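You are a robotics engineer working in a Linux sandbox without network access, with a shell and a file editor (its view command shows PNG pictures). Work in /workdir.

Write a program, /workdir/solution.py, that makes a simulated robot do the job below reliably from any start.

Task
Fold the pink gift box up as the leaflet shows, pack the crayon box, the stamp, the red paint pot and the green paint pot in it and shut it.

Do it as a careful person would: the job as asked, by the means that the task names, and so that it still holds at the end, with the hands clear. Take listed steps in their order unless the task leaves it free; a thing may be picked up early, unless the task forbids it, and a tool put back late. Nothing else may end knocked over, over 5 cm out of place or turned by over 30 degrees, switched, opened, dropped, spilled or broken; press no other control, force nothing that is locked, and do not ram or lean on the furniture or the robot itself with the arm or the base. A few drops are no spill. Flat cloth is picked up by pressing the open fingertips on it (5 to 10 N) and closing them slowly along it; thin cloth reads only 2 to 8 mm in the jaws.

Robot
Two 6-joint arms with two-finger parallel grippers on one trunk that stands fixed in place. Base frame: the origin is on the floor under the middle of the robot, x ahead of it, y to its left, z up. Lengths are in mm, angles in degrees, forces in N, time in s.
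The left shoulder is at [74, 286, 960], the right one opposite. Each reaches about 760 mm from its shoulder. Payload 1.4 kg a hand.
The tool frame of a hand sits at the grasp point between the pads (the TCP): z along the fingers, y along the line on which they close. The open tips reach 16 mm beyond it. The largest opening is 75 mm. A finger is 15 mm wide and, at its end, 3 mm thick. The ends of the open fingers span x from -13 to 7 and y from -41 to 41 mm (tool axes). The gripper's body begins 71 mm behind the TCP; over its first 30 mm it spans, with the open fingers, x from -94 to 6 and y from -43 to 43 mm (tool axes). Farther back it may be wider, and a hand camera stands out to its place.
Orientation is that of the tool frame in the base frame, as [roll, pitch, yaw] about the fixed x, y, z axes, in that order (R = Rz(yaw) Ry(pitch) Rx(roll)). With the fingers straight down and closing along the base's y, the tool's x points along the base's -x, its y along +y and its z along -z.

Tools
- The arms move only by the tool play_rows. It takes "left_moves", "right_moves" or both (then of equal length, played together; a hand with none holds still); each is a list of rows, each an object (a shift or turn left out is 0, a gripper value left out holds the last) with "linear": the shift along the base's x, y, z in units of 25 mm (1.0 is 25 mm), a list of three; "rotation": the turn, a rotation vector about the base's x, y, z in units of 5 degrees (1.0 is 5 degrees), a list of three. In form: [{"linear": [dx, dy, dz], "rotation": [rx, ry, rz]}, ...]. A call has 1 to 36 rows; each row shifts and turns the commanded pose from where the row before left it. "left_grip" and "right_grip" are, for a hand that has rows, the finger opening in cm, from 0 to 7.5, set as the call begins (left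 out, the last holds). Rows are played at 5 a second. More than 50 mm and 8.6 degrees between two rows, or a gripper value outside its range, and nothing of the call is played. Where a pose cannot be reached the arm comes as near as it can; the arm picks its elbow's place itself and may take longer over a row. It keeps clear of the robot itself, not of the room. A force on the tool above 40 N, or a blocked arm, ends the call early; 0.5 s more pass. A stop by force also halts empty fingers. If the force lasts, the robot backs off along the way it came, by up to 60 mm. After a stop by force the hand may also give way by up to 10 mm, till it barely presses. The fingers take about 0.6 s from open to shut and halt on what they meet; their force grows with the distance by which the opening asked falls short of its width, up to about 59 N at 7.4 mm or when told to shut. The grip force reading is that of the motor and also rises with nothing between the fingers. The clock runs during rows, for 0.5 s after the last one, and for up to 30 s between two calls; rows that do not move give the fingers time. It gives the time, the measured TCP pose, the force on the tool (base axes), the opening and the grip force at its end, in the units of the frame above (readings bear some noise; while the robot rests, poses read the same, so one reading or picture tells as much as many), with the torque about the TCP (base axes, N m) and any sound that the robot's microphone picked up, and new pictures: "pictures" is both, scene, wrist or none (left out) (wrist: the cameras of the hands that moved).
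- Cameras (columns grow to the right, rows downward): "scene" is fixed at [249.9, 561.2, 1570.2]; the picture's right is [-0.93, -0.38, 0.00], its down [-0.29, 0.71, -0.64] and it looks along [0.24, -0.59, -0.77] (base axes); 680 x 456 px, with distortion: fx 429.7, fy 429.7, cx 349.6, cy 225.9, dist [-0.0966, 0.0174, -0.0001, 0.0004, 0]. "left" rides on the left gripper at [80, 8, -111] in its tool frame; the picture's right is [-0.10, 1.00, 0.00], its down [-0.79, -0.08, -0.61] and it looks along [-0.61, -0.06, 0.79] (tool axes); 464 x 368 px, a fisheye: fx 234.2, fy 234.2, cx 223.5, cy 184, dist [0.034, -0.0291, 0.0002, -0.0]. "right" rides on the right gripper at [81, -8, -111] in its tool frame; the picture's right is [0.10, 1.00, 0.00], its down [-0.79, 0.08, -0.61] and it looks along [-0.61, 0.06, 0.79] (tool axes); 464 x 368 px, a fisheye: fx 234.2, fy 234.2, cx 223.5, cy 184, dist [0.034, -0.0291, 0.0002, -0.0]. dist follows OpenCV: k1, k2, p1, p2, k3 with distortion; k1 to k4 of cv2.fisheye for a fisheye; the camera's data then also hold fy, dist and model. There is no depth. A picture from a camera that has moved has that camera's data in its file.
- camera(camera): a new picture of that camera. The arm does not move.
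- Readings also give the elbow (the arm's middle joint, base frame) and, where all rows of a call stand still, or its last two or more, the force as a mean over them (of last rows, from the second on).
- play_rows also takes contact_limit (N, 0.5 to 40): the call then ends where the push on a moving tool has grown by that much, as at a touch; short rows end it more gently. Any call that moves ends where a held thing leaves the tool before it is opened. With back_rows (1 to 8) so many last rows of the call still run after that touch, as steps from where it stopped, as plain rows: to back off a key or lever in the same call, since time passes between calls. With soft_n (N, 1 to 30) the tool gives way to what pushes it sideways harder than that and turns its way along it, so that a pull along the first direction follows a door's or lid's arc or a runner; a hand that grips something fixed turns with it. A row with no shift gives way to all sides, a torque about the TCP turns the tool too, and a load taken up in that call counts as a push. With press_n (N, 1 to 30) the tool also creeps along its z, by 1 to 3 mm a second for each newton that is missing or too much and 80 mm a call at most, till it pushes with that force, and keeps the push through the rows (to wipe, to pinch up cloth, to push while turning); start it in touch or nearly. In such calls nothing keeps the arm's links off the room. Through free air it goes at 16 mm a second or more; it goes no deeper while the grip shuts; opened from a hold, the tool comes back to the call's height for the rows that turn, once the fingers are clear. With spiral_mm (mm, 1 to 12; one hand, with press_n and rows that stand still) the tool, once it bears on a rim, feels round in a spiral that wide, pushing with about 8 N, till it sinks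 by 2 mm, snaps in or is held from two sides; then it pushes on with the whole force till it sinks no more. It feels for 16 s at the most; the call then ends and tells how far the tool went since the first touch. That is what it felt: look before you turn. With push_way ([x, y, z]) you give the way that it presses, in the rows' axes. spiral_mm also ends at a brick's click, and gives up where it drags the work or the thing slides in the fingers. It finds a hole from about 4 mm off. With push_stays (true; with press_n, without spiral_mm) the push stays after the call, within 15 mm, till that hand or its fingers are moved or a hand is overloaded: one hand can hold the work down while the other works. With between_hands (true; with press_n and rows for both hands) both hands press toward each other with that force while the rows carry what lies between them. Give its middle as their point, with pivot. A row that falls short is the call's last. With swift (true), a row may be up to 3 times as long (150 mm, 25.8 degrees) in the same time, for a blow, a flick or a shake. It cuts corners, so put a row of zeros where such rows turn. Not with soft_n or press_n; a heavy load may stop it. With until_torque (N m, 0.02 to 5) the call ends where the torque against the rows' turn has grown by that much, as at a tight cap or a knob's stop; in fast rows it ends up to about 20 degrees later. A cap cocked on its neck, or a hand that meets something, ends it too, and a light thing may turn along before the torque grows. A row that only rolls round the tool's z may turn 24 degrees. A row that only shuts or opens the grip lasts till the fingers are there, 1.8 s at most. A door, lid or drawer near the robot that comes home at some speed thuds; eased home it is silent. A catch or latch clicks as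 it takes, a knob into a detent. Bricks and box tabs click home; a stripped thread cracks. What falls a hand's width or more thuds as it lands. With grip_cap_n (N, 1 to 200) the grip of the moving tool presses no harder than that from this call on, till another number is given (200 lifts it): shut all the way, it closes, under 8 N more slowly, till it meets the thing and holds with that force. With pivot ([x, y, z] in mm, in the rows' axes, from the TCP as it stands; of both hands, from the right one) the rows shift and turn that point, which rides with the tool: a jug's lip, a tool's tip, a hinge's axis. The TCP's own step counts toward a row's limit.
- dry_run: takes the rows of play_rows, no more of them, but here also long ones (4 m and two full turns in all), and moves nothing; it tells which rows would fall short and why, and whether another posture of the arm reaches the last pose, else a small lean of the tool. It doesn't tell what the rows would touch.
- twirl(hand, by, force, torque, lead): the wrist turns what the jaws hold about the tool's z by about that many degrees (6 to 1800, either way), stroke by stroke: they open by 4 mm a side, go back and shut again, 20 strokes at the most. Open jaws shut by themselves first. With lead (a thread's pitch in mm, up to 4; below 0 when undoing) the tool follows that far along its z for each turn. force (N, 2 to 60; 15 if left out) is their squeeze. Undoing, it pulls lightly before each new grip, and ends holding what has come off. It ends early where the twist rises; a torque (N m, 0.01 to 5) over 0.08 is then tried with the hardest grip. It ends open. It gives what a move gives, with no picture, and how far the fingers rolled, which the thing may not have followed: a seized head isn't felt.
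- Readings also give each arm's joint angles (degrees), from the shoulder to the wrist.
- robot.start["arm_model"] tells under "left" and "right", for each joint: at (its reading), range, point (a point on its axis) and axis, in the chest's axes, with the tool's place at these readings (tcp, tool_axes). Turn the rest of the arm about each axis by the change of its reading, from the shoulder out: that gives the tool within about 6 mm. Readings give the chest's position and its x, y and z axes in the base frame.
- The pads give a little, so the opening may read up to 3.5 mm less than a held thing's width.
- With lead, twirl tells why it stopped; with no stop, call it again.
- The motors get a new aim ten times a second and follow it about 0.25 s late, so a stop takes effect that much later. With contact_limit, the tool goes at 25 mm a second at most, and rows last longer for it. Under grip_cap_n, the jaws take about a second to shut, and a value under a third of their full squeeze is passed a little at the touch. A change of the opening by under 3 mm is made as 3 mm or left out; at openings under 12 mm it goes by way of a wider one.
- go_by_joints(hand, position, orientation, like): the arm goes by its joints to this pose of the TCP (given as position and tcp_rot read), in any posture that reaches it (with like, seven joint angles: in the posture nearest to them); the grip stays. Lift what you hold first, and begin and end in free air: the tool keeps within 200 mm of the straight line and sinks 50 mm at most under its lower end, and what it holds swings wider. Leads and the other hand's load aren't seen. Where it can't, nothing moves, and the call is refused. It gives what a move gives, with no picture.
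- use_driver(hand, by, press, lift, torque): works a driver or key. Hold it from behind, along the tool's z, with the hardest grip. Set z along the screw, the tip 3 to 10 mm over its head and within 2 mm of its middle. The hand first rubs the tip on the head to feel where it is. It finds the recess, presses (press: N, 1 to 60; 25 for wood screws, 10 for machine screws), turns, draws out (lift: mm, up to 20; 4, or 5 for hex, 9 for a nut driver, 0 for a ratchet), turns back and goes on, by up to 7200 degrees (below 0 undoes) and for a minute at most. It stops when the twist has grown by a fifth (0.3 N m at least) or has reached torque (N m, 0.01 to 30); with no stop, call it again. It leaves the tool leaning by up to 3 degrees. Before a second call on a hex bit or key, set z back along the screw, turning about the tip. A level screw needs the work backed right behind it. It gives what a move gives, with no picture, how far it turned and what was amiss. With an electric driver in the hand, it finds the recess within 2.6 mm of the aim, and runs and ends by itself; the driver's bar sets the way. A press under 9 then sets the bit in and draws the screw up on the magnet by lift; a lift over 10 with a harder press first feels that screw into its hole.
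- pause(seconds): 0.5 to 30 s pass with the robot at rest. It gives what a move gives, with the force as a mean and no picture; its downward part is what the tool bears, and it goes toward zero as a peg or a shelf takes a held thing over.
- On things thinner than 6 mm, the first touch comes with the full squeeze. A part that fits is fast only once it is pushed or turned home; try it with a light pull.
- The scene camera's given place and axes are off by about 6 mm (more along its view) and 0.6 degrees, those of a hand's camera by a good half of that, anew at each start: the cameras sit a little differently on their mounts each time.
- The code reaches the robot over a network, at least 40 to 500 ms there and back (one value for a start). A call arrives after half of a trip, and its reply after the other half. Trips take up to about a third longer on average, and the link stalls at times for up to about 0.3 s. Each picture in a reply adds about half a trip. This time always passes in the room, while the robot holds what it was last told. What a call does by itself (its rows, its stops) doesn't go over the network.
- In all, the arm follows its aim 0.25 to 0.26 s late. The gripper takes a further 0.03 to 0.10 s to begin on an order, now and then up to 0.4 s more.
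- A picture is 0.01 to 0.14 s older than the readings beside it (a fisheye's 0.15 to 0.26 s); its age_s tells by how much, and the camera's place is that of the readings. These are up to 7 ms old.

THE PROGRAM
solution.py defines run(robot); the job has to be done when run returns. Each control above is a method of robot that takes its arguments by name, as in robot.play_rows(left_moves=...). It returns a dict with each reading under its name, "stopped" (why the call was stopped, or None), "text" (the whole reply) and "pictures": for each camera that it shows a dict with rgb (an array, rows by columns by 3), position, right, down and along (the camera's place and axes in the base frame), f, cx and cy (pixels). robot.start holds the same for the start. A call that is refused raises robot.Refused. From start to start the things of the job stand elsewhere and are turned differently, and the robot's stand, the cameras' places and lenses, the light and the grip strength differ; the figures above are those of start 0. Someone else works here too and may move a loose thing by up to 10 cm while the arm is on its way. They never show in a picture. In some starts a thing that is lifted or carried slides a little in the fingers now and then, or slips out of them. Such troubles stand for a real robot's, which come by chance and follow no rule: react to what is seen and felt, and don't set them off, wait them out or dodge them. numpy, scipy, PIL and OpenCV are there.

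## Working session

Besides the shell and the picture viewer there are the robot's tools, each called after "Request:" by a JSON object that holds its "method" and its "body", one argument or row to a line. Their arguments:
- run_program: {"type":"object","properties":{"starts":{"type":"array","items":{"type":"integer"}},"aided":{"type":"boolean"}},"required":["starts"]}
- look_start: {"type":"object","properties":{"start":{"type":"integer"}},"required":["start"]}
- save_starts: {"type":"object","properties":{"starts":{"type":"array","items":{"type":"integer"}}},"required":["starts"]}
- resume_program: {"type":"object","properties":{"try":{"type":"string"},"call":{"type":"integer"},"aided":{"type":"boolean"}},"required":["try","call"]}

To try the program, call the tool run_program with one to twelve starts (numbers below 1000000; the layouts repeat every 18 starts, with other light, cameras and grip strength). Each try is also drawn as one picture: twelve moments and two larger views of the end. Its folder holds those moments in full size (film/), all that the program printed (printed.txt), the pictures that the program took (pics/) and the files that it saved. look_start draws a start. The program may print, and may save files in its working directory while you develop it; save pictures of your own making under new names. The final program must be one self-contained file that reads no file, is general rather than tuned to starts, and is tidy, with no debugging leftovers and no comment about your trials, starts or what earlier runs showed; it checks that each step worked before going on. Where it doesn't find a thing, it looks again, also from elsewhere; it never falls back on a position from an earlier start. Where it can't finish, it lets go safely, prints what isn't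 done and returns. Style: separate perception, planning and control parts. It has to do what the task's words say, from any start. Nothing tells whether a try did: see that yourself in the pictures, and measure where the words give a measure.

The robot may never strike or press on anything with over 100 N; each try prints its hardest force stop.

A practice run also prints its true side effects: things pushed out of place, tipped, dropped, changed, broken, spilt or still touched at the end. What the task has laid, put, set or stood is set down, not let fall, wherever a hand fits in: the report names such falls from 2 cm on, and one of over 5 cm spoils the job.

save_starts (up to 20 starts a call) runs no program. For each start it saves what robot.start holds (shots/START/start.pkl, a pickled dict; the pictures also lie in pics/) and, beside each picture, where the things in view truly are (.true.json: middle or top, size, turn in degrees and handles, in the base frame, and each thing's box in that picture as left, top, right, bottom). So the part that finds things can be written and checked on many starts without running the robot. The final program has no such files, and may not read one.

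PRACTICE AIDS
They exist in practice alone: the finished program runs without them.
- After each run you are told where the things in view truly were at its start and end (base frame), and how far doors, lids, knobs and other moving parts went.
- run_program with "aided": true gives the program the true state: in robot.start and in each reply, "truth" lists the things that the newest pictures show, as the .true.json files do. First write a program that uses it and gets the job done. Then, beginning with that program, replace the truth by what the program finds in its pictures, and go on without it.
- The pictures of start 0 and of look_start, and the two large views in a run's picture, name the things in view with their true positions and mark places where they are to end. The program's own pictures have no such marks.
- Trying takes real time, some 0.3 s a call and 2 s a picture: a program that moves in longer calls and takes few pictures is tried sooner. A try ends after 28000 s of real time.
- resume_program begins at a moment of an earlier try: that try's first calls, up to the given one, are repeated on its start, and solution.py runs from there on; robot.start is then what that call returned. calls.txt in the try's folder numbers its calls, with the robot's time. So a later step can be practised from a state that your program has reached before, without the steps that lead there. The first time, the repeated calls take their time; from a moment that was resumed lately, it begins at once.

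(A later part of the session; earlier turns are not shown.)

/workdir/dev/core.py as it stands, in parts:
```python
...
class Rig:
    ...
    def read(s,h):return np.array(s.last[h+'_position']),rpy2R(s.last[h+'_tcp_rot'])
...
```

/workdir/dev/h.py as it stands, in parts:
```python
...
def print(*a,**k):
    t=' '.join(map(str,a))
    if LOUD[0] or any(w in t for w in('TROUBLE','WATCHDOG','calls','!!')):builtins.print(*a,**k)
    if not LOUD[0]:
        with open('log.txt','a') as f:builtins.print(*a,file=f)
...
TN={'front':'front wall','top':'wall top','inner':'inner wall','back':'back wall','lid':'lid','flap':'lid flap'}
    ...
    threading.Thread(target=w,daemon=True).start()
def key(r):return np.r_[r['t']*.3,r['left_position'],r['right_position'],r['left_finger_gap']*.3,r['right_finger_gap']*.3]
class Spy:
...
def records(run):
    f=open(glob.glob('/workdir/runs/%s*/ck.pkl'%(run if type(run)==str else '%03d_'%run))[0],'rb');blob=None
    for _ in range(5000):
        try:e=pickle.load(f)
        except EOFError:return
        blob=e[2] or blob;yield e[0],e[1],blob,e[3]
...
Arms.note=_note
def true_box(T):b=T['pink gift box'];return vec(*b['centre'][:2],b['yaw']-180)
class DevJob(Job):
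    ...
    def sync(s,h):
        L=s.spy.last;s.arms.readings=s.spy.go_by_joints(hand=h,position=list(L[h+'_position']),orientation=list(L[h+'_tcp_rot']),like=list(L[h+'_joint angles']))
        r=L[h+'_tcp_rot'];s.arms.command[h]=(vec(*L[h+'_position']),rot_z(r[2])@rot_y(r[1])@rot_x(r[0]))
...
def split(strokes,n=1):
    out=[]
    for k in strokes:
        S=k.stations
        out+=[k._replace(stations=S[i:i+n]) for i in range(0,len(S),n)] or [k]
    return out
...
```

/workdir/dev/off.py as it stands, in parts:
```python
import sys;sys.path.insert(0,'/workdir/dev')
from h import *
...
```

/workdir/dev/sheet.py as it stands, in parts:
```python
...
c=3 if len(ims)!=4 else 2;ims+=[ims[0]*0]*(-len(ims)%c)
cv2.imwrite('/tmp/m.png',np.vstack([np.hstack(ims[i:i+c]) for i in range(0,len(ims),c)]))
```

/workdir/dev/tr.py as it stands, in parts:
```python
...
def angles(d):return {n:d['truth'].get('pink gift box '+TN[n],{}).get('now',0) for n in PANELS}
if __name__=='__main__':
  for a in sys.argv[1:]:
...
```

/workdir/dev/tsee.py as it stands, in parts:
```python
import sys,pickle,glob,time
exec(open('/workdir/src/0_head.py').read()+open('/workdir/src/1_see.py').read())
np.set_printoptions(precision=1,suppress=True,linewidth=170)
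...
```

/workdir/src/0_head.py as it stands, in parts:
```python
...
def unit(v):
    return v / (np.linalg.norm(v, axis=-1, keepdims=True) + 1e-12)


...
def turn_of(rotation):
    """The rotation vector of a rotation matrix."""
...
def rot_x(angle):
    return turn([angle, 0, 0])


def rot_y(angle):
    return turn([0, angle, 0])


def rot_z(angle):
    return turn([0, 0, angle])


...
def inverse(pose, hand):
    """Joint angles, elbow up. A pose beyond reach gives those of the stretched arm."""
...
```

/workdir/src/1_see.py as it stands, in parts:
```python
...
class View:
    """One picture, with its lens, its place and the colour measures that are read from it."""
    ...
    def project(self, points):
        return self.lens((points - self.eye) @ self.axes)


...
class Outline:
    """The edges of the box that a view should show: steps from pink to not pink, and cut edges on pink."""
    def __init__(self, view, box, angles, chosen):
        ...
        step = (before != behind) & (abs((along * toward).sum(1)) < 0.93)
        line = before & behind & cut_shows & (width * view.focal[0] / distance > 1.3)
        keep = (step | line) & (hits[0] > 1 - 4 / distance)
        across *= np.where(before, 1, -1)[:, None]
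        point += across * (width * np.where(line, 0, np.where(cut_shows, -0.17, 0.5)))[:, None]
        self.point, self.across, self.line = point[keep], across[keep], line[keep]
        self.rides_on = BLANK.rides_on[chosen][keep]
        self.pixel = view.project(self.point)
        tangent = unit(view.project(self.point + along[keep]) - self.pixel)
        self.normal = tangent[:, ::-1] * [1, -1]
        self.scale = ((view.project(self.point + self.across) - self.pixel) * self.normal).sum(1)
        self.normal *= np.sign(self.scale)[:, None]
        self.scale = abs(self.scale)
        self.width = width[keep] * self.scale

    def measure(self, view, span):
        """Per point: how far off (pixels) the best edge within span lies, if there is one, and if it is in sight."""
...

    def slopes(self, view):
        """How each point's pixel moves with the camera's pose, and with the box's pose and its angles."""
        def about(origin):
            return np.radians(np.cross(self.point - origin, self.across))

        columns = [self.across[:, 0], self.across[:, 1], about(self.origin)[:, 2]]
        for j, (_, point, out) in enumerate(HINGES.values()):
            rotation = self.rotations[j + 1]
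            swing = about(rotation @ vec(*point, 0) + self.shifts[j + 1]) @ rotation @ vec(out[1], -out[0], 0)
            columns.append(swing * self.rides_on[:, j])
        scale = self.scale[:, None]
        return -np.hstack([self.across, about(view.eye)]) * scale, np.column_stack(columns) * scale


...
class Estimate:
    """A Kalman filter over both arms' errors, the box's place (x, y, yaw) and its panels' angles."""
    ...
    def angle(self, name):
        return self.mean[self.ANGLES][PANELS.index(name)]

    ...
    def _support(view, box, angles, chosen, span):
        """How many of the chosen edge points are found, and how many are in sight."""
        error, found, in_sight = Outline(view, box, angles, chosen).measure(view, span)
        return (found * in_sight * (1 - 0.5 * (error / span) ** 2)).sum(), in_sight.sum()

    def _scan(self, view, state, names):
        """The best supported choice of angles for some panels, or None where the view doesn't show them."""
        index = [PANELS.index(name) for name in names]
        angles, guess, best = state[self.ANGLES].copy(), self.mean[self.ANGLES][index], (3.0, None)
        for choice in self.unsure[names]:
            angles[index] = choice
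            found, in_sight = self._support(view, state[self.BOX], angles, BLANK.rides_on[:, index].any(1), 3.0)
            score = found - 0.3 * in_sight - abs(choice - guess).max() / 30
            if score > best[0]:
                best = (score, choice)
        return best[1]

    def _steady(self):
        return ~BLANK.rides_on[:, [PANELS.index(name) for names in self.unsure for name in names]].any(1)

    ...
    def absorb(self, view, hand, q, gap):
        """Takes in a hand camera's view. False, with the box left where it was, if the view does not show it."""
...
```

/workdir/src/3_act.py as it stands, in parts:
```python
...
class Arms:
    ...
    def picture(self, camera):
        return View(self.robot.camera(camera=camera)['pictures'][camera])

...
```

```bash
cd /workdir; python3 - <<E
import sys;sys.path.insert(0,'/workdir/dev')
from h import *
for r in (43,44,45,46,47,48,49,50,51,52,53,54,55,56,57,58,59,60,61,62,63,64,65):
  try:
    R=list(records(r))
  except Exception as e:print(r,'ERR',str(e)[:60]);continue
  print(r,len(R),R[0][3]['t'],R[-1][3]['t'])
  for i,(k,a,b,L) in enumerate(R[:6]):
        for hand in ('right',):
            rr=L[hand+'_tcp_rot'];P=vec(*L[hand+'_position']);Rm=rot_z(rr[2])@rot_y(rr[1])@rot_x(rr[0]);C=a['command'][hand]
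            if r in(60,62,65):print('  ',L['t'],(P-C[0]).round(1),turn_of(Rm@C[1].T).round(1),repr(L['text'][:60]),repr(L['text'][-120:]))
E
```

```text
43 41 364.9 436.9
44 52 364.9 438.4
45 53 364.9 440.8
46 74 364.9 478.7
47 62 364.9 467.4
48 55 364.9 464.5
49 61 364.9 468.7
50 52 364.9 452.9
51 79 364.9 493.7
52 25 461.1 490.0
53 39 451.3 498.6
54 24 451.3 484.2
55 35 451.3 496.7
56 33 451.3 490.3
57 40 451.3 504.7
58 30 451.3 488.6
59 36 451.3 494.8
60 33 451.3 492.2
   451.3 [ 1.3  1.5 -3.4] [-0.3 -0.2 -0.1] 'taken' 'taken'
   452.6 [ 0.   0.2 -0.2] [-0.1 -0.   0. ] 't: 452.6\nleft_position: [359.2, 160.8, 750.9]\nleft_tcp_rot: ' '170.1]\nchest position: [-0.2, -0.1, 959.9]\nchest axes: [[1.0, 0.0, 0.0003], [0.0, 1.0, 0.0002], [-0.0003, -0.0002, 1.0]]'
   452.6 [ 0.   0.2 -0.2] [-0.1 -0.   0. ] 't: 452.6\nleft_position: [359.2, 160.8, 750.9]\nleft_tcp_rot: ' '170.1]\nchest position: [-0.2, -0.1, 959.9]\nchest axes: [[1.0, 0.0, 0.0003], [0.0, 1.0, 0.0002], [-0.0003, -0.0002, 1.0]]'
   455.7 [-0.3  0.4 -0.2] [-0.1 -0.   0.1] 't: 455.7\nleft_position: [360.3, 159.2, 848.6]\nleft_tcp_rot: ' 'z of: [140.0, -100.0]\nchest position: [0.1, -0.0, 959.9]\nchest axes: [[1.0, 0.0, 0.0], [0.0, 1.0, 0.0], [0.0, 0.0, 1.0]]'
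   459.3 [-0.2  0.4 -0.1] [-0.1 -0.   0.1] 't: 459.3\nleft_position: [298.0, 167.4, 776.7]\nleft_tcp_rot: ' ' z of: [50.0, -200.0]\nchest position: [0.1, -0.0, 959.9]\nchest axes: [[1.0, 0.0, 0.0], [0.0, 1.0, 0.0], [0.0, 0.0, 1.0]]'
   461.4 [-0.2  0.4 -0.1] [-0.1 -0.   0.1] 't: 461.4\nleft_position: [289.0, 170.4, 760.3]\nleft_tcp_rot: ' '180.0]\nchest position: [-0.1, -0.1, 959.9]\nchest axes: [[1.0, 0.0, 0.0002], [0.0, 1.0, 0.0001], [-0.0002, -0.0001, 1.0]]'
61 39 451.3 501.3
62 50 451.3 533.7
   451.3 [ 1.3  1.5 -3.4] [-0.3 -0.2 -0.1] 'taken' 'taken'
   452.6 [ 0.   0.2 -0.2] [-0.1 -0.   0. ] 't: 452.6\nleft_position: [359.2, 160.8, 750.9]\nleft_tcp_rot: ' '170.1]\nchest position: [-0.2, -0.1, 959.9]\nchest axes: [[1.0, 0.0, 0.0003], [0.0, 1.0, 0.0002], [-0.0003, -0.0002, 1.0]]'
   452.6 [ 0.   0.2 -0.2] [-0.1 -0.   0. ] 't: 452.6\nleft_position: [359.2, 160.8, 750.9]\nleft_tcp_rot: ' '170.1]\nchest position: [-0.2, -0.1, 959.9]\nchest axes: [[1.0, 0.0, 0.0003], [0.0, 1.0, 0.0002], [-0.0003, -0.0002, 1.0]]'
   455.6 [-0.2  0.4 -0.1] [-0.1 -0.   0.1] 't: 455.6\nleft_position: [360.8, 159.4, 849.0]\nleft_tcp_rot: ' 'z of: [140.0, -100.0]\nchest position: [0.1, -0.0, 959.9]\nchest axes: [[1.0, 0.0, 0.0], [0.0, 1.0, 0.0], [0.0, 0.0, 1.0]]'
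   459.3 [-0.2  0.4 -0.1] [-0.1 -0.   0.1] 't: 459.3\nleft_position: [298.7, 167.2, 777.0]\nleft_tcp_rot: ' ' z of: [50.0, -200.0]\nchest position: [0.1, -0.0, 959.9]\nchest axes: [[1.0, 0.0, 0.0], [0.0, 1.0, 0.0], [0.0, 0.0, 1.0]]'
   461.4 [-0.2  0.4 -0.1] [-0.1 -0.   0.1] 't: 461.4\nleft_position: [288.4, 171.2, 759.8]\nleft_tcp_rot: ' '180.0]\nchest position: [-0.1, -0.1, 959.9]\nchest axes: [[1.0, 0.0, 0.0002], [0.0, 1.0, 0.0001], [-0.0002, -0.0001, 1.0]]'
63 38 509.9 578.6
64 105 509.9 694.9
65 105 509.9 696.5
   509.9 [-0.8 -1.7 -9.8] [-0.7  0.8 -0.1] 't: 509.9\nleft_position: [363.9, 300.2, 885.4]\nleft_tcp_rot: ' "'s z of: [0.0, -80.0]\nchest position: [0.1, -0.0, 959.9]\nchest axes: [[1.0, 0.0, 0.0], [0.0, 1.0, 0.0], [0.0, 0.0, 1.0]]"
   511.0 [ 0.9 -0.2  0.7] [ 0.2 -0.2  0. ] 't: 511.0\nleft_position: [363.9, 300.2, 885.4]\nleft_tcp_rot: ' '221.9, -94.1, 1065.0]\nchest position: [0.1, -0.0, 959.9]\nchest axes: [[1.0, 0.0, 0.0], [0.0, 1.0, 0.0], [0.0, 0.0, 1.0]]'
   511.0 [ 0.9 -0.2  0.7] [ 0.2 -0.2  0. ] 't: 511.0\nleft_position: [363.9, 300.2, 885.4]\nleft_tcp_rot: ' '221.9, -94.1, 1065.0]\nchest position: [0.1, -0.0, 959.9]\nchest axes: [[1.0, 0.0, 0.0], [0.0, 1.0, 0.0], [0.0, 0.0, 1.0]]'
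   514.9 [-1.2 -0.5 -2.2] [-0.2  0.4  0.5] 't: 514.9\nleft_position: [364.0, 300.2, 885.4]\nleft_tcp_rot: ' 's z of: [70.0, -30.0]\nchest position: [0.1, -0.0, 959.9]\nchest axes: [[1.0, 0.0, 0.0], [0.0, 1.0, 0.0], [0.0, 0.0, 1.0]]'
   516.5 [0.4 1.6 3. ] [ 0.3 -0.1  0.6] 't: 516.5\nleft_position: [364.0, 300.3, 885.4]\nleft_tcp_rot: ' ' z of: [70.0, -170.0]\nchest position: [0.1, -0.0, 959.9]\nchest axes: [[1.0, 0.0, 0.0], [0.0, 1.0, 0.0], [0.0, 0.0, 1.0]]'
   519.0 [0.9 0.8 1.6] [ 0.2 -0.1  0.1] 't: 519.0\nleft_position: [364.0, 300.3, 885.4]\nleft_tcp_rot: ' ' z of: [70.0, -170.0]\nchest position: [0.1, -0.0, 959.9]\nchest axes: [[1.0, 0.0, 0.0], [0.0, 1.0, 0.0], [0.0, 0.0, 1.0]]'
```

```bash
cd /workdir; cat > dev/tscan.py <<'E'
import sys;sys.path.insert(0,'/workdir/dev')
from h import *
import copy
def load(f):
    d=pickle.load(open(f,'rb'));p=dict(d['pic']);p['rgb']=cv2.imdecode(p['rgb'],1);E=Estimate();E.__dict__.update(d['est']);h=d['cam'];L=d['last']
    if h=='scene':return d,E,View(p),None
    r=L[h+'_tcp_rot'];q=inverse((vec(*L[h+'_position']),rot_z(r[2])@rot_y(r[1])@rot_x(r[0])),h)
    return d,E,View(p),(h,q,L[h+'_finger_gap'])
def tang(d,n):return d['truth'].get('pink gift box '+TN[n],{}).get('now',0)
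if __name__=='__main__':
  pat,word=sys.argv[1],sys.argv[2];n=bad=none=0;t0=time.time();errs=[]
  for f in sorted(glob.glob('/workdir/runs/%s/snap*.pkl'%pat)):
    d=pickle.load(open(f,'rb'));U=d['est']['unsure']
    if d['cam']=='scene' or not any(word in x for k in U for x in (k if type(k)==tuple else [k])):continue
    d,E,v,a=load(f);un=list(E.unsure);ok=E.absorb(v,*a);n+=1
    e=[(x,round(E.angle(x)),round(tang(d,x))) for k in un for x in k if k not in E.unsure];errs+=[b-c for _,b,c in e]
    if E.unsure:none+=1
    if not ok or E.unsure or any(abs(b-c)>6 for _,b,c in e):bad+=1;print(f[14:-4].replace('_start','.').replace('/snap',':'),ok,e,list(E.unsure))
  print(n,'bad',bad,'unseen',none,'mean %.1f mad %.1f'%(np.median(errs),np.median(np.abs(errs))),'%.0fs'%(time.time()-t0))
E
timeout 500 python3 dev/tscan.py '074_*' ear | tail -40
python3 - <<E
import sys;sys.path.insert(0,'/workdir/dev')
from h import *
for i,(k,a,b,L) in enumerate(list(records(60))[:3]):print(L['t'],L['left_ft_force'],L['left_position'])
E
```

```text
074.0:075 True [('back ear-', 0, 83)] []
074.0:077 True [('back ear-', 1, 86)] []
074.0:079 True [('back ear-', 0, 89)] []
074.14:065 True [('back ear-', 0, 82)] []
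074.14:067 True [('back ear-', -1, 87)] []
074.14:069 True [('back ear-', -1, 90)] []
074.15:047 True [('front ear-', 3, 81)] []
074.15:049 True [('front ear-', 3, 86)] []
074.15:051 True [('front ear-', 3, 89)] []
074.17:049 True [('front ear-', 2, 83)] []
074.17:051 True [('front ear-', 2, 88)] []
074.17:053 True [('front ear-', 2, 90)] []
074.2:047 True [('front ear-', 2, 83)] []
074.2:049 True [('front ear-', 1, 86)] []
074.2:051 True [('front ear-', 1, 88)] []
074.4:048 True [('front ear-', 3, 82)] []
074.4:050 True [('front ear-', 3, 85)] []
074.4:052 True [('front ear-', 3, 88)] []
074.7:074 True [('back ear-', -1, 83)] []
074.7:076 True [('back ear-', -1, 86)] []
074.7:078 True [('back ear-', -1, 88)] []
30 bad 21 unseen 0 mean -82.5 mad 82.5 8s
451.3 [0.0, 0.2, 27.6] [359.2, 160.8, 750.9]
452.6 [0.1, -0.7, 27.5] [359.2, 160.8, 750.9]
452.6 [0.1, -0.7, 27.5] [359.2, 160.8, 750.9]
```

```bash
cd /workdir; cp -r src dev/src_074; python3 - <<'E'
p='src/1_see.py';s=open(p).read()
a=s.index('    def _scan(');b=s.index('    def _steady(')
s=s[:a]+'''    def _scan(self, view, state, names):
        """The best supported choice of angles for some panels, or None where the view doesn't show them."""
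        index = [PANELS.index(name) for name in names]
        angles, guess, own = state[self.ANGLES].copy(), self.mean[self.ANGLES][index], BLANK.rides_on[:, index].any(1)

        def merit(choice, chosen):
            angles[index] = choice
            found, in_sight = self._support(view, state[self.BOX], angles, chosen, 3.0)
            return found - 0.3 * in_sight - abs(choice - guess).max() / 30

        best = max(self.unsure[names], key=lambda choice: merit(choice, own | self._steady()))
        return best if merit(best, own) > 3 else None

'''+s[b:]
open(p,'w').write(s)
E
timeout 500 python3 dev/tscan.py '074_*' ear | tail -40;  timeout 500 python3 dev/tscan.py '073_*' ear | tail -30
```

```text
074.0:075 True [('back ear-', 0, 83)] []
074.0:077 True [('back ear-', 1, 86)] []
074.0:079 True [('back ear-', 0, 89)] []
074.14:065 True [('back ear-', 0, 82)] []
074.14:067 True [('back ear-', -1, 87)] []
074.14:069 True [('back ear-', -1, 90)] []
074.17:051 True [('front ear-', 3, 88)] []
074.17:053 True [('front ear-', 3, 90)] []
074.2:051 True [('front ear-', 2, 88)] []
074.7:074 True [('back ear-', -1, 83)] []
074.7:076 True [('back ear-', -1, 86)] []
074.7:078 True [('back ear-', -1, 88)] []
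30 bad 12 unseen 0 mean 0.0 mad 1.5 13sTraceback (most recent call last):
  File "/workdir/dev/tscan.py", line 15, in <module>
    d,E,v,a=load(f);un=list(E.unsure);ok=E.absorb(v,*a);n+=1
                                         ~~~~~~~~^^^^^^
  File "/workdir/src/1_see.py", line 319, in absorb
    state, share = self._match(view, arm)
                   ~~~~~~~~~~~^^^^^^^^^^^
  File "/workdir/src/1_see.py", line 306, in _match
    state, _ = self._fit(view, state, arm, self._steady(), spans)
                                           ~~~~~~~~~~~~^^
  File "/workdir/src/1_see.py", line 294, in _steady
    return ~BLANK.rides_on[:, [PANELS.index(name) for names in self.unsure for name in names]].any(1)
                               ~~~~~~~~~~~~^^^^^^
ValueError: 'f' is not in list
```

```bash
cd /workdir; cat > dev/dsee.py <<'E'
import sys;sys.path.insert(0,'/workdir/dev')
from tscan import *
def draw(view,box,ang,txt='',k=1.5):
    im=cv2.resize(view.rgb.astype(np.uint8),None,fx=k,fy=k,interpolation=cv2.INTER_CUBIC)
    o=Outline(view,box,ang,slice(None));e,f,s=o.measure(view,3)
    for u,l,f,s in zip(o.pixel,o.line,f,s):
        if abs(u).max()<900:cv2.circle(im,tuple(((u+.5)*k-.5).round().astype(int).tolist()),2,((0,0,255) if l else (0,255,0)) if f else (255,0,0) if s else (255,255,0),-1)
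    cv2.putText(im,txt,(4,16),0,.55,(255,255,0),2);return im
if __name__=='__main__':
  ims=[]
  for a in sys.argv[1:]:
    r,i=a.split(':');d,E,v,arm=load('/workdir/runs/%s/snap%03d.pkl'%(r.replace('.','_start'),int(i)));E.absorb(v,*arm)
    ims+=[draw(v,E.box,E.mean[E.ANGLES],a+' est'),draw(v,E.box,[tang(d,n) for n in PANELS],'true angles')]
  cv2.imwrite('/tmp/m.png',np.vstack([np.hstack(ims[i:i+2]) for i in range(0,len(ims),2)])[...,::-1])
E
python3 dev/dsee.py 074.0:75 074.17:51
```

```text
(no output)
```

View /tmp/m.png

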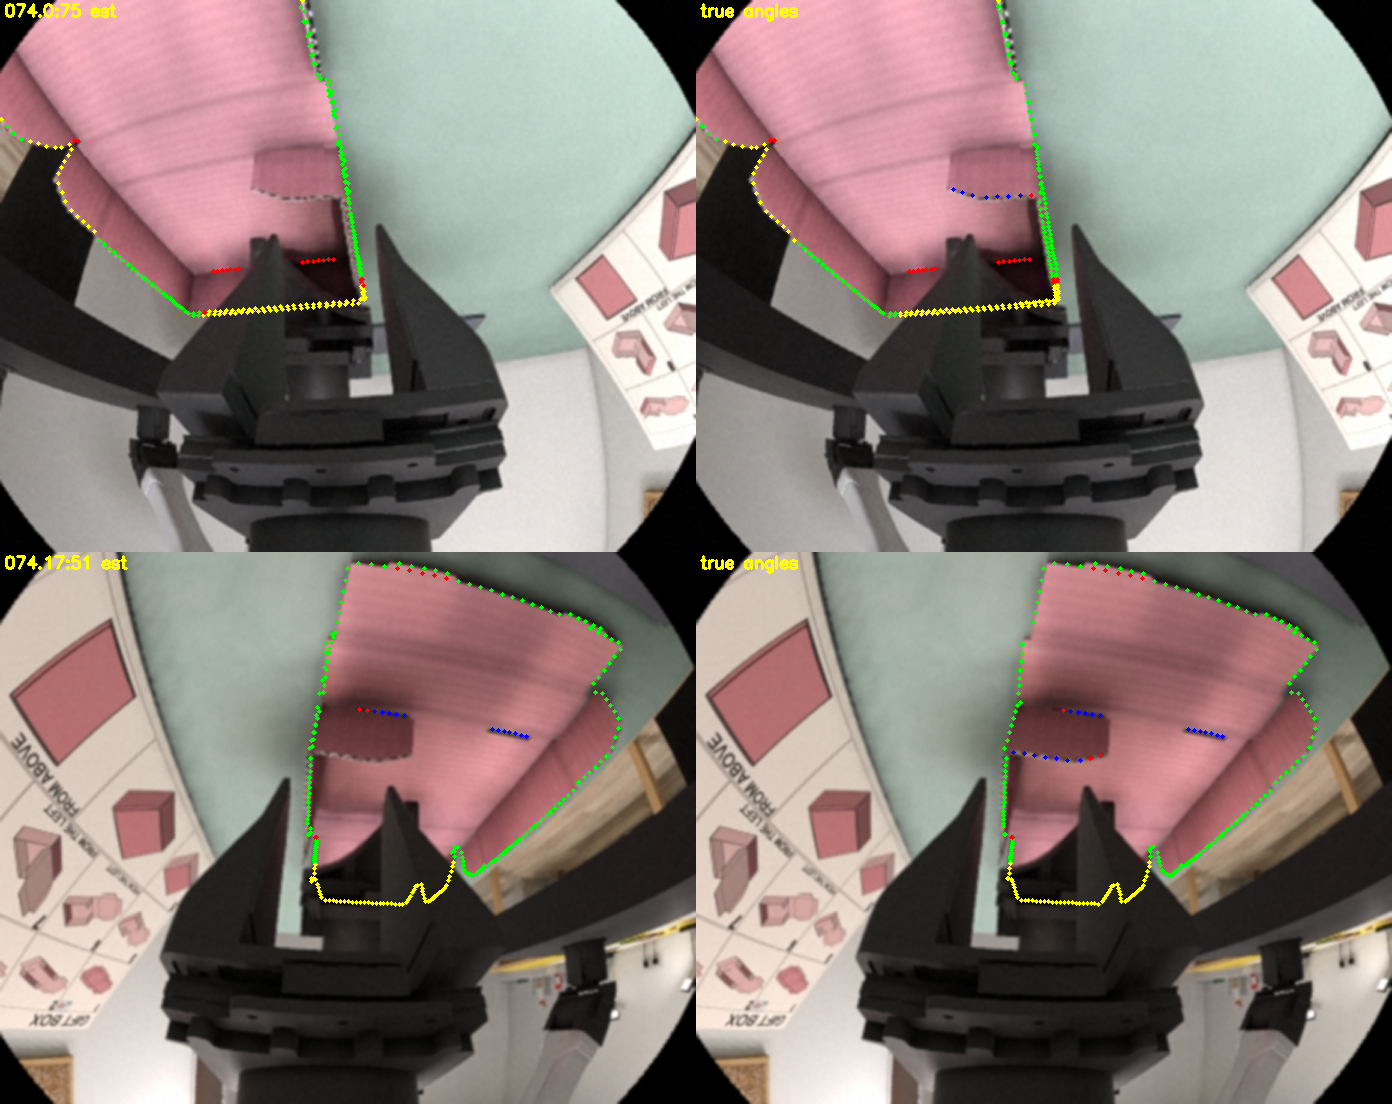

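```bash
cd /workdir; python3 - <<'E'
p='src/1_see.py';s=open(p).read()
s=s.replace('''        tangent = unit(view.project(self.point + along[keep]) - self.pixel)
        self.normal = tangent[:, ::-1] * [1, -1]
''','''        self.tangent = view.project(self.point + along[keep]) - self.pixel
        self.normal = unit(self.tangent)[:, ::-1] * [1, -1]
''')
s=s.replace('''    def slopes(self, view):
''','''    def coverage(self, view):
        """The length (pixels) of the picture's edges that this outline accounts for, less what it shows in vain."""
        error, found, in_sight = self.measure(view, 3.0)
        ends = (self.pixel + self.normal * error[:, None])[:, None] + self.tangent[:, None] * [[-3], [3]]
        canvas = np.zeros(view.value.shape, np.float32)
        for chosen, worth in ((~found, -0.4), (found, 0.6), (found & (abs(error) < 2), 0.85), (found & (abs(error) < 1), 1)):
            cv2.polylines(canvas, ends[chosen & in_sight].round().astype(np.int32), False, worth, 4)
        return canvas.sum() / 5

    def slopes(self, view):
''')
a=s.index('        def merit(choice, chosen):');b=s.index('    def _steady(')
s=s[:a]+'''        def merit(choice, chosen):
            angles[index] = choice
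            return Outline(view, state[self.BOX], angles, chosen).coverage(view) - abs(choice - guess).max() / 5

        best = max(self.unsure[names], key=lambda choice: merit(choice, own | self._steady()))
        return best if merit(best, own) > 20 else None

'''+s[b:]
open(p,'w').write(s)
E
sed -i "s/^    d=pickle.load(open(f,'rb'));p=dict(d\['pic'\]);p\['rgb'\]=cv2.imdecode(p\['rgb'\],1);E=Estimate();E.__dict__.update(d\['est'\]);/&E.unsure={k if type(k)==tuple else (k,):(v if type(k)==tuple else np.arange(v[0],v[-1]+1,2.)[:,None]) for k,v in E.unsure.items()};/" dev/tscan.py
timeout 500 python3 dev/tscan.py '074_*' ear | tail -20;  timeout 500 python3 dev/tscan.py '073_*' ear | tail -30
```

```text
30 bad 0 unseen 0 mean 0.0 mad 1.0 13s
10 bad 0 unseen 0 mean 1.0 mad 1.0 4s
```

```bash
cd /workdir; timeout 550 python3 dev/tscan.py '074_*' '' | tail -50
```

```text
074.0:008 True [('side-', -6, 14)] []
074.0:024 True [('side+', 5, 14)] []
074.0:067 True [('front', 90, 90), ('top', 84, 72), ('inner', 95, 106)] []
074.11:058 True [('front', 54, 52), ('top', 43, 57), ('inner', 61, 42)] []
074.11:063 True [('front', 88, 52), ('top', 84, 57), ('inner', 95, 42)] []
074.11:064 True [('front', 46, 42), ('top', 4, 34), ('inner', 44, 15)] []
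074.12:008 True [('side-', -3, 16)] []
074.12:036 True [('side+', 27, 16)] []
074.14:021 True [('side+', 3, 16)] []
074.14:057 True [('front', 91, 90), ('top', 84, 77), ('inner', 95, 102)] []
074.15:008 True [('side-', 5, 15)] []
074.15:023 True [('side+', 1, 15)] []
074.17:009 True [('side-', -4, 15)] []
074.17:024 True [('side+', 4, 15)] []
074.2:023 True [('side+', 1, 15)] []
074.7:024 True [('side+', 2, 16)] []
074.7:061 True [('front', 56, 54), ('top', 28, 48), ('inner', 26, 6)] []
074.7:066 True [('front', 91, 90), ('top', 84, 76), ('inner', 95, 103)] []
074.9:028 True [('wing-', 9, 0)] []
305 bad 19 unseen 0 mean 1.0 mad 1.0 112s
```

```bash
cd /workdir; cat > /tmp/v.py <<'E'
import sys;sys.path.insert(0,'/workdir/dev')
from tscan import *
out=[]
for f in sorted(glob.glob('/workdir/runs/07[34]_*/snap*.pkl')):
    d=pickle.load(open(f,'rb'));U=d['est']['unsure']
    if d['cam']=='scene' or not U:continue
    d,E,v,a=load(f)
    def scan(view,state,names):
        index=[PANELS.index(n) for n in names];angles=state[E.ANGLES].copy();guess=E.mean[E.ANGLES][index];own=BLANK.rides_on[:,index].any(1);R=[]
        for c in E.unsure[names]:
            angles[index]=c;row=[]
            for ch in(own,own|E._steady()):
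                o=Outline(view,state[E.BOX],angles,ch);e,fo,s=o.measure(view,3.)
                row+=[(fo*s*(1-.5*(e/3)**2)).sum(),s.sum(),o.coverage(view)]
            R.append(row+[abs(c-guess).max()])
        out.append((f[14:-4].replace('_start','.').replace('/snap',':'),names,E.unsure[names],vec(*[tang(d,n) for n in names]),np.array(R)));return None
    E._scan=scan;E.absorb(v,*a)
pickle.dump(out,open('/tmp/scan.pkl','wb'));print(len(out))
E
timeout 570 python3 /tmp/v.py
cat > /tmp/w.py <<'E'
import pickle,numpy as np
D=pickle.load(open('/tmp/scan.pkl','rb'))
def ev(name,f,show=0):
    b={}
    for k,n,C,t,R in D:
        e=abs(C[np.argmax(f(*R.T))]-t)[0];g='ear' if 'ear' in n[0] else n[0][:4]+str(len(n));b.setdefault(g,[]).append(e)
        if show and e>6:print('   ',k,n,C[np.argmax(f(*R.T))],t.round())
    print(name,{g:'%d/%d'%((np.array(e)>6).sum(),len(e)) for g,e in b.items()})
ev('old',lambda f,s,c,F,S,Cv,g:f-.3*s-g/30)
ev('oldall',lambda f,s,c,F,S,Cv,g:F-.3*S-g/30)
ev('covown',lambda f,s,c,F,S,Cv,g:c-g/5)
for k in(5,2,1):ev('covall%d'%k,lambda f,s,c,F,S,Cv,g:Cv-g/k)
for w in(3,8,20):ev('mix%d'%w,lambda f,s,c,F,S,Cv,g:Cv+w*(f-.3*s-g/30))
for w in(3,8,20):ev('mixall%d'%w,lambda f,s,c,F,S,Cv,g:Cv+w*(F-.3*S-g/30))
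for k in (30,10,6,4):ev('oldall g%d'%k,lambda f,s,c,F,S,Cv,g:F-.3*S-g/k)
E
python3 /tmp/w.py
```

```text
456
old {'side1': '10/212', 'wing1': '1/111', 'flap1': '0/26', 'top1': '15/26', 'ear': '21/40', 'fron1': '4/20', 'inne1': '11/13', 'fron3': '1/8'}
oldall {'side1': '13/212', 'wing1': '1/111', 'flap1': '0/26', 'top1': '13/26', 'ear': '12/40', 'fron1': '4/20', 'inne1': '11/13', 'fron3': '1/8'}
covown {'side1': '21/212', 'wing1': '4/111', 'flap1': '1/26', 'top1': '13/26', 'ear': '13/40', 'fron1': '4/20', 'inne1': '13/13', 'fron3': '1/8'}
covall5 {'side1': '22/212', 'wing1': '3/111', 'flap1': '1/26', 'top1': '11/26', 'ear': '1/40', 'fron1': '4/20', 'inne1': '8/13', 'fron3': '1/8'}
covall2 {'side1': '19/212', 'wing1': '11/111', 'flap1': '1/26', 'top1': '10/26', 'ear': '1/40', 'fron1': '4/20', 'inne1': '8/13', 'fron3': '1/8'}
covall1 {'side1': '18/212', 'wing1': '13/111', 'flap1': '1/26', 'top1': '11/26', 'ear': '2/40', 'fron1': '4/20', 'inne1': '7/13', 'fron3': '1/8'}
mix3 {'side1': '20/212', 'wing1': '2/111', 'flap1': '1/26', 'top1': '13/26', 'ear': '1/40', 'fron1': '4/20', 'inne1': '12/13', 'fron3': '1/8'}
mix8 {'side1': '17/212', 'wing1': '2/111', 'flap1': '0/26', 'top1': '14/26', 'ear': '4/40', 'fron1': '4/20', 'inne1': '11/13', 'fron3': '1/8'}
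mix20 {'side1': '14/212', 'wing1': '2/111', 'flap1': '0/26', 'top1': '14/26', 'ear': '13/40', 'fron1': '4/20', 'inne1': '11/13', 'fron3': '1/8'}
mixall3 {'side1': '22/212', 'wing1': '2/111', 'flap1': '1/26', 'top1': '12/26', 'ear': '1/40', 'fron1': '4/20', 'inne1': '12/13', 'fron3': '1/8'}
mixall8 {'side1': '17/212', 'wing1': '2/111', 'flap1': '0/26', 'top1': '13/26', 'ear': '9/40', 'fron1': '4/20', 'inne1': '11/13', 'fron3': '1/8'}
mixall20 {'side1': '16/212', 'wing1': '2/111', 'flap1': '0/26', 'top1': '12/26', 'ear': '10/40', 'fron1': '4/20', 'inne1': '11/13', 'fron3': '1/8'}
oldall g30 {'side1': '13/212', 'wing1': '1/111', 'flap1': '0/26', 'top1': '13/26', 'ear': '12/40', 'fron1': '4/20', 'inne1': '11/13', 'fron3': '1/8'}
oldall g10 {'side1': '9/212', 'wing1': '3/111', 'flap1': '1/26', 'top1': '12/26', 'ear': '9/40', 'fron1': '4/20', 'inne1': '8/13', 'fron3': '1/8'}
oldall g6 {'side1': '9/212', 'wing1': '17/111', 'flap1': '1/26', 'top1': '10/26', 'ear': '5/40', 'fron1': '4/20', 'inne1': '7/13', 'fron3': '1/8'}
oldall g4 {'side1': '8/212', 'wing1': '34/111', 'flap1': '1/26', 'top1': '11/26', 'ear': '2/40', 'fron1': '4/20', 'inne1': '7/13', 'fron3': '1/8'}
```

```bash
cd /workdir; cat >> /tmp/w.py <<'E'
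print()
def two(lim,k,b=0):
    def f(f,s,c,F,S,Cv,g):
        m=f-.3*s-g/30;i=m.argmax();j=np.where(g<lim,m,-999).argmax();r=np.zeros(len(m));r[j if Cv[j]+b>Cv[i] else i]=1;return r
    return f
for lim in(8,12,16):
  for b in(0,10,25):ev('two%d %d'%(lim,b),two(lim,0,b))
ev('two',two(12,0,10),1)
E
python3 /tmp/w.py | tail -62
```

```text
covall2 {'side1': '19/212', 'wing1': '11/111', 'flap1': '1/26', 'top1': '10/26', 'ear': '1/40', 'fron1': '4/20', 'inne1': '8/13', 'fron3': '1/8'}
covall1 {'side1': '18/212', 'wing1': '13/111', 'flap1': '1/26', 'top1': '11/26', 'ear': '2/40', 'fron1': '4/20', 'inne1': '7/13', 'fron3': '1/8'}
mix3 {'side1': '20/212', 'wing1': '2/111', 'flap1': '1/26', 'top1': '13/26', 'ear': '1/40', 'fron1': '4/20', 'inne1': '12/13', 'fron3': '1/8'}
mix8 {'side1': '17/212', 'wing1': '2/111', 'flap1': '0/26', 'top1': '14/26', 'ear': '4/40', 'fron1': '4/20', 'inne1': '11/13', 'fron3': '1/8'}
mix20 {'side1': '14/212', 'wing1': '2/111', 'flap1': '0/26', 'top1': '14/26', 'ear': '13/40', 'fron1': '4/20', 'inne1': '11/13', 'fron3': '1/8'}
mixall3 {'side1': '22/212', 'wing1': '2/111', 'flap1': '1/26', 'top1': '12/26', 'ear': '1/40', 'fron1': '4/20', 'inne1': '12/13', 'fron3': '1/8'}
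mixall8 {'side1': '17/212', 'wing1': '2/111', 'flap1': '0/26', 'top1': '13/26', 'ear': '9/40', 'fron1': '4/20', 'inne1': '11/13', 'fron3': '1/8'}
mixall20 {'side1': '16/212', 'wing1': '2/111', 'flap1': '0/26', 'top1': '12/26', 'ear': '10/40', 'fron1': '4/20', 'inne1': '11/13', 'fron3': '1/8'}
oldall g30 {'side1': '13/212', 'wing1': '1/111', 'flap1': '0/26', 'top1': '13/26', 'ear': '12/40', 'fron1': '4/20', 'inne1': '11/13', 'fron3': '1/8'}
oldall g10 {'side1': '9/212', 'wing1': '3/111', 'flap1': '1/26', 'top1': '12/26', 'ear': '9/40', 'fron1': '4/20', 'inne1': '8/13', 'fron3': '1/8'}
oldall g6 {'side1': '9/212', 'wing1': '17/111', 'flap1': '1/26', 'top1': '10/26', 'ear': '5/40', 'fron1': '4/20', 'inne1': '7/13', 'fron3': '1/8'}
oldall g4 {'side1': '8/212', 'wing1': '34/111', 'flap1': '1/26', 'top1': '11/26', 'ear': '2/40', 'fron1': '4/20', 'inne1': '7/13', 'fron3': '1/8'}

two8 0 {'side1': '11/212', 'wing1': '3/111', 'flap1': '0/26', 'top1': '15/26', 'ear': '1/40', 'fron1': '4/20', 'inne1': '11/13', 'fron3': '1/8'}
two8 10 {'side1': '12/212', 'wing1': '12/111', 'flap1': '0/26', 'top1': '14/26', 'ear': '1/40', 'fron1': '4/20', 'inne1': '7/13', 'fron3': '1/8'}
two8 25 {'side1': '11/212', 'wing1': '21/111', 'flap1': '0/26', 'top1': '12/26', 'ear': '1/40', 'fron1': '4/20', 'inne1': '7/13', 'fron3': '1/8'}
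two12 0 {'side1': '10/212', 'wing1': '1/111', 'flap1': '0/26', 'top1': '15/26', 'ear': '1/40', 'fron1': '4/20', 'inne1': '11/13', 'fron3': '1/8'}
two12 10 {'side1': '10/212', 'wing1': '3/111', 'flap1': '0/26', 'top1': '13/26', 'ear': '1/40', 'fron1': '4/20', 'inne1': '7/13', 'fron3': '1/8'}
two12 25 {'side1': '8/212', 'wing1': '4/111', 'flap1': '0/26', 'top1': '11/26', 'ear': '1/40', 'fron1': '4/20', 'inne1': '7/13', 'fron3': '1/8'}
two16 0 {'side1': '10/212', 'wing1': '1/111', 'flap1': '0/26', 'top1': '15/26', 'ear': '1/40', 'fron1': '4/20', 'inne1': '11/13', 'fron3': '1/8'}
two16 10 {'side1': '9/212', 'wing1': '3/111', 'flap1': '0/26', 'top1': '14/26', 'ear': '1/40', 'fron1': '4/20', 'inne1': '8/13', 'fron3': '1/8'}
two16 25 {'side1': '8/212', 'wing1': '3/111', 'flap1': '0/26', 'top1': '13/26', 'ear': '1/40', 'fron1': '4/20', 'inne1': '8/13', 'fron3': '1/8'}
    073.0:008 ('side-',) [21.74526351] [15.]
    073.0:054 ('top',) [82.] [51.]
    073.0:054 ('inner',) [96.] [1.]
    073.0:057 ('front',) [22.] [52.]
    073.0:057 ('top',) [82.] [31.]
    073.0:057 ('inner',) [108.] [-0.]
    073.0:060 ('top',) [82.] [50.]
    073.0:060 ('inner',) [96.] [1.]
    073.10:022 ('side+',) [1.5837891] [16.]
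    073.10:054 ('front',) [26.] [51.]
    073.10:054 ('top',) [90.] [39.]
    073.10:054 ('inner',) [96.] [60.]
    073.14:051 ('top',) [16.] [78.]
    073.14:055 ('top',) [2.] [82.]
    073.14:058 ('top',) [14.] [82.]
    073.14:060 ('top',) [0.] [82.]
    073.3:055 ('front',) [32.] [51.]
    073.3:055 ('top',) [82.] [42.]
    073.3:055 ('inner',) [96.] [61.]
    073.9:024 ('side+',) [23.64772907] [31.]
    073.9:055 ('top',) [100.] [51.]
    073.9:055 ('inner',) [108.] [11.]
    073.9:060 ('front',) [86.] [49.]
    073.9:060 ('top',) [92.] [41.]
    073.9:060 ('inner',) [108.] [2.]
    074.0:077 ('back ear-',) [80.] [86.]
    074.11:063 ('front', 'top', 'inner') [ 86.  78. 101.] [52. 57. 42.]
    074.12:026 ('side+',) [4.31805979] [11.]
    074.12:027 ('side+',) [3.52007262] [10.]
    074.12:031 ('side+',) [2.34449623] [10.]
    074.12:036 ('side+',) [29.74766605] [16.]
    074.17:024 ('side+',) [1.50374777] [15.]
    074.17:046 ('top',) [7.96666469] [0.]
    074.2:023 ('side+',) [-0.28898725] [15.]
    074.2:044 ('top',) [8.06839833] [1.]
    074.3:024 ('side+',) [25.20966979] [9.]
    074.9:028 ('wing-',) [7.33300976] [0.]
    074.9:029 ('wing-',) [10.85806784] [0.]
    074.9:041 ('wing-',) [6.29176231] [0.]
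two {'side1': '10/212', 'wing1': '3/111', 'flap1': '0/26', 'top1': '13/26', 'ear': '1/40', 'fron1': '4/20', 'inne1': '7/13', 'fron3': '1/8'}
```

```bash
cd /workdir; python3 - <<'E'
p='src/1_see.py';s=open(p).read()
a=s.index('    def _scan(');b=s.index('    def _steady(')
s=s[:a]+'''    def _scan(self, view, state, names):
        """The best supported choice of angles for some panels, or None where the view doesn't show them.

        A panel can mimic the edges behind it, so a choice far from the guess must also explain more of the picture.
        """
        index = [PANELS.index(name) for name in names]
        own, shapes = BLANK.rides_on[:, index].any(1), np.tile(state[self.ANGLES], (len(self.unsure[names]), 1))
        shapes[:, index] = self.unsure[names]
        off = abs(shapes - self.mean[self.ANGLES])[:, index].max(1)
        merit = np.array([self._support(view, state[self.BOX], shape, own, 3.0) for shape in shapes]) @ [1, -0.3] - off / 30
        best = max(np.argmax(np.where(off < 15, merit, -np.inf)), np.argmax(merit),
                   key=lambda i: Outline(view, state[self.BOX], shapes[i], own | self._steady()).coverage(view))
        return shapes[best, index] if merit[best] > 3 else None

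'''+s[b:]
open(p,'w').write(s)
E
timeout 500 python3 dev/tscan.py '074_*' ear | tail; for s in 14 11; do echo "### $s"; sed -n '/== roll_front/,/== raise/p' runs/074_start$s/log.txt | cut -c1-150 | head -60; done
```

```text
30 bad 0 unseen 0 mean 0.0 mad 1.0 7s
### 14
== roll_front_wall call 290 t 460.9
 see53 t468 l ok 104/115 [4.5 0.4 0.1] inner 0/5 
   f 3 [-2. 59. 79.] lag [ 2. 10. -5.] F [-3.2 -1.1] gap 46 gf 0
   f 5 [-2. 53. 74.] lag [ 2.  4. -3.] F [-3.1 -4.2] gap 46 gf 0
   f 7 [-2. 49. 68.] lag [ 2.  1. -2.] F [-2.2 -6.3] gap 46 gf 1
 TRUE54  [ 357.  132. -181.] z 741.0 front=91 top=35 inner=17 s-=80 s+=86 fe-=95 fe+=91
   f 9 [-1. 48. 56.] lag [ 1. -3.  2.] F [-0.9 -7.4] gap 38 gf 2
   f 12 [-1. 48. 40.] lag [ 1. -7.  9.] F [ 0.7 -6.8] gap 38 gf 1
   f 15 [-1. 49. 35.] lag [ 1. -6.  2.] F [-0.2 -7.8] gap 35 gf 0
 TRUE55  [ 357.  132. -181.] z 741.0 front=88 top=98 inner=21 s-=90 s+=90 fe-=90
   f 15 [-1. 45. 32.] lag [ 1.  3. -7.] F [-0.4 -6.7] gap 32 gf 0
   f 16 [-1. 45. 29.] lag [ 1.  3. -3.] F [-0.2 -7.2] gap 32 gf 2
   f 17 [-1. 48. 26.] lag [ 1.  4. -3.] F [ 0.  -7.4] gap 28 gf 1
 TRUE56  [ 357.  132. -181.] z 741.0 inner=38 fe+=90
   f 18 [-0. 51. 22.] lag [ 0.  4. -2.] F [ 0.5 -7.5] gap 25 gf 2
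   f 20 [ 0. 54. 15.] lag [-0.  4.  4.] F [ 1.3 -6.2] gap 22 gf 1
 see57 t501 r ok 80/116 [2.5 0.2 0.1] front 91/90 top 84/77 inner 95/102 fe- 85/90 fe+ 83/90 
 TRUE58 roll_front_wall [ 358.  132. -181.] z 741.0 front=90 top=77 inner=102 s-=88 s+=88
== lock_front_wall call 319 t 500.7
 see59 t513 r NO 17/60 [2.5 0.2 0.1] top 84/78 inner 95/101 fe- 85/90 fe+ 83/90 
   >> 326 heard: click, click
 TRUE60 lock_front_wall [ 358.  132. -181.] z 742.0 top=89 inner=90 w-=86
== raise_back_wall call 328 t 519.2
### 11
== roll_front_wall call 289 t 483.9
 see54 t491 l ok 100/112 [-0.8  2.   0.3] 
   f 3 [-2. 60. 79.] lag [ 2.  9. -5.] F [-3.7 -1.5] gap 45 gf 0
   f 5 [-2. 53. 75.] lag [ 2.  4. -4.] F [-3.7 -4.7] gap 45 gf 0
   f 7 [-2. 48. 66.] lag [ 2.  2. -1.] F [-2.2 -6.2] gap 46 gf 0
 TRUE55  [ 367.  136. -180.] z 741.0 front=91 top=42 inner=14 s+=90 fe-=97 fe+=90
   f 9 [-2. 47. 58.] lag [ 2. -3.  1.] F [-1.1 -7.6] gap 38 gf 1
   f 12 [-2. 47. 36.] lag [ 2. -6. 13.] F [ 1.2 -5.7] gap 38 gf 1
   f 15 [-2. 47. 36.] lag [ 2. -4.  1.] F [ 0.5 -6.7] gap 35 gf 1
 TRUE56  [ 367.  136. -180.] z 741.0 top=98 inner=15 s-=90 fe-=92
   f 15 [-1. 46. 35.] lag [  1.   3. -10.] F [ 0.1 -6.3] gap 31 gf 1
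   f 15 [-2. 45. 33.] lag [ 2.  3. -7.] F [-0.  -7.9] gap 31 gf 0
   f 16 [-1. 45. 28.] lag [ 1.  4. -2.] F [ 0.3 -8.1] gap 31 gf 1
 TRUE57  [ 367.  136. -180.] z 741.0 inner=30 fe-=90
   f 18 [ 1. 48. 22.] lag [-1.  3.  1.] F [ 0.9 -7.2] gap 28 gf 1
   f 20 [ 0. 55. 15.] lag [-0.  3.  4.] F [ 1.5 -6.2] gap 23 gf 2
 see58 t524 r ok 75/112 [-0.8  0.8  0.4] front 56/52 top 29/57 inner 13/42 fe+ 83/87 
   f 1 [-2. 46. 65.] lag [ 2. -2. -7.] F [-4.1 -9.3] gap 38 gf 0
 TRUE59  [ 367.  136. -180.] z 741.0 front=58 top=66 inner=42 s-=82 fe+=88
   f 1 [-2. 45. 61.] lag [ 2. -2. -7.] F [ -4.6 -11.9] gap 37 gf 0
   f 2 [-2. 44. 60.] lag [ 2. -2. -7.] F [ -5.9 -13.9] gap 38 gf 0
   f 2 [-1. 44. 58.] lag [ 1. -2. -9.] F [ -6.7 -17.1] gap 38 gf 0
 TRUE60  [ 367.  137. -180.] z 741.0 top=78 inner=40 s-=90 fe-=93
   f 2 [-1. 43. 58.] lag [ 1. -2. -9.] F [ -6.9 -17.5] gap 38 gf 0
   f 2 [-1. 44. 58.] lag [ 1. -2. -9.] F [ -6.8 -17.6] gap 38 gf 0
   f 2 [-1. 44. 58.] lag [ 1. -2. -9.] F [ -6.8 -17.6] gap 38 gf 0
 TRUE61  [ 367.  137. -180.] z 741.0 top=79 inner=38
   f 2 [-1. 44. 58.] lag [ 1. -2. -9.] F [ -6.7 -17.6] gap 38 gf 0
   f 2 [-1. 44. 58.] lag [ 1. -2. -9.] F [ -6.7 -17.6] gap 38 gf 0
   f 2 [-1. 44. 58.] lag [ 1. -2. -9.] F [ -6.7 -17.6] gap 38 gf 0
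 TRUE62  [ 367.  137. -180.] z 741.0 
 see63 t547 r ok 64/102 [  0.7 -11.2   0.1] front 73/52 top 78/57 inner 101/42 fe+ 83/87 
   f 3 [-0. 72. 11.] lag [  0. -18.   9.] F [-2.8 -4.4] gap 27 gf 2
   >> 344 stopped in row 3 (right hand): the held thing left the tool; the commanded pose is now the measured one
 see64 t565 r ok 77/120 [-1.4  1.4  0.8] front 38/42 top 44/34 inner 12/15 
TROUBLE the front wall could not be rolled over
calls 347 t 564.6 real 1098 cpu 14
```

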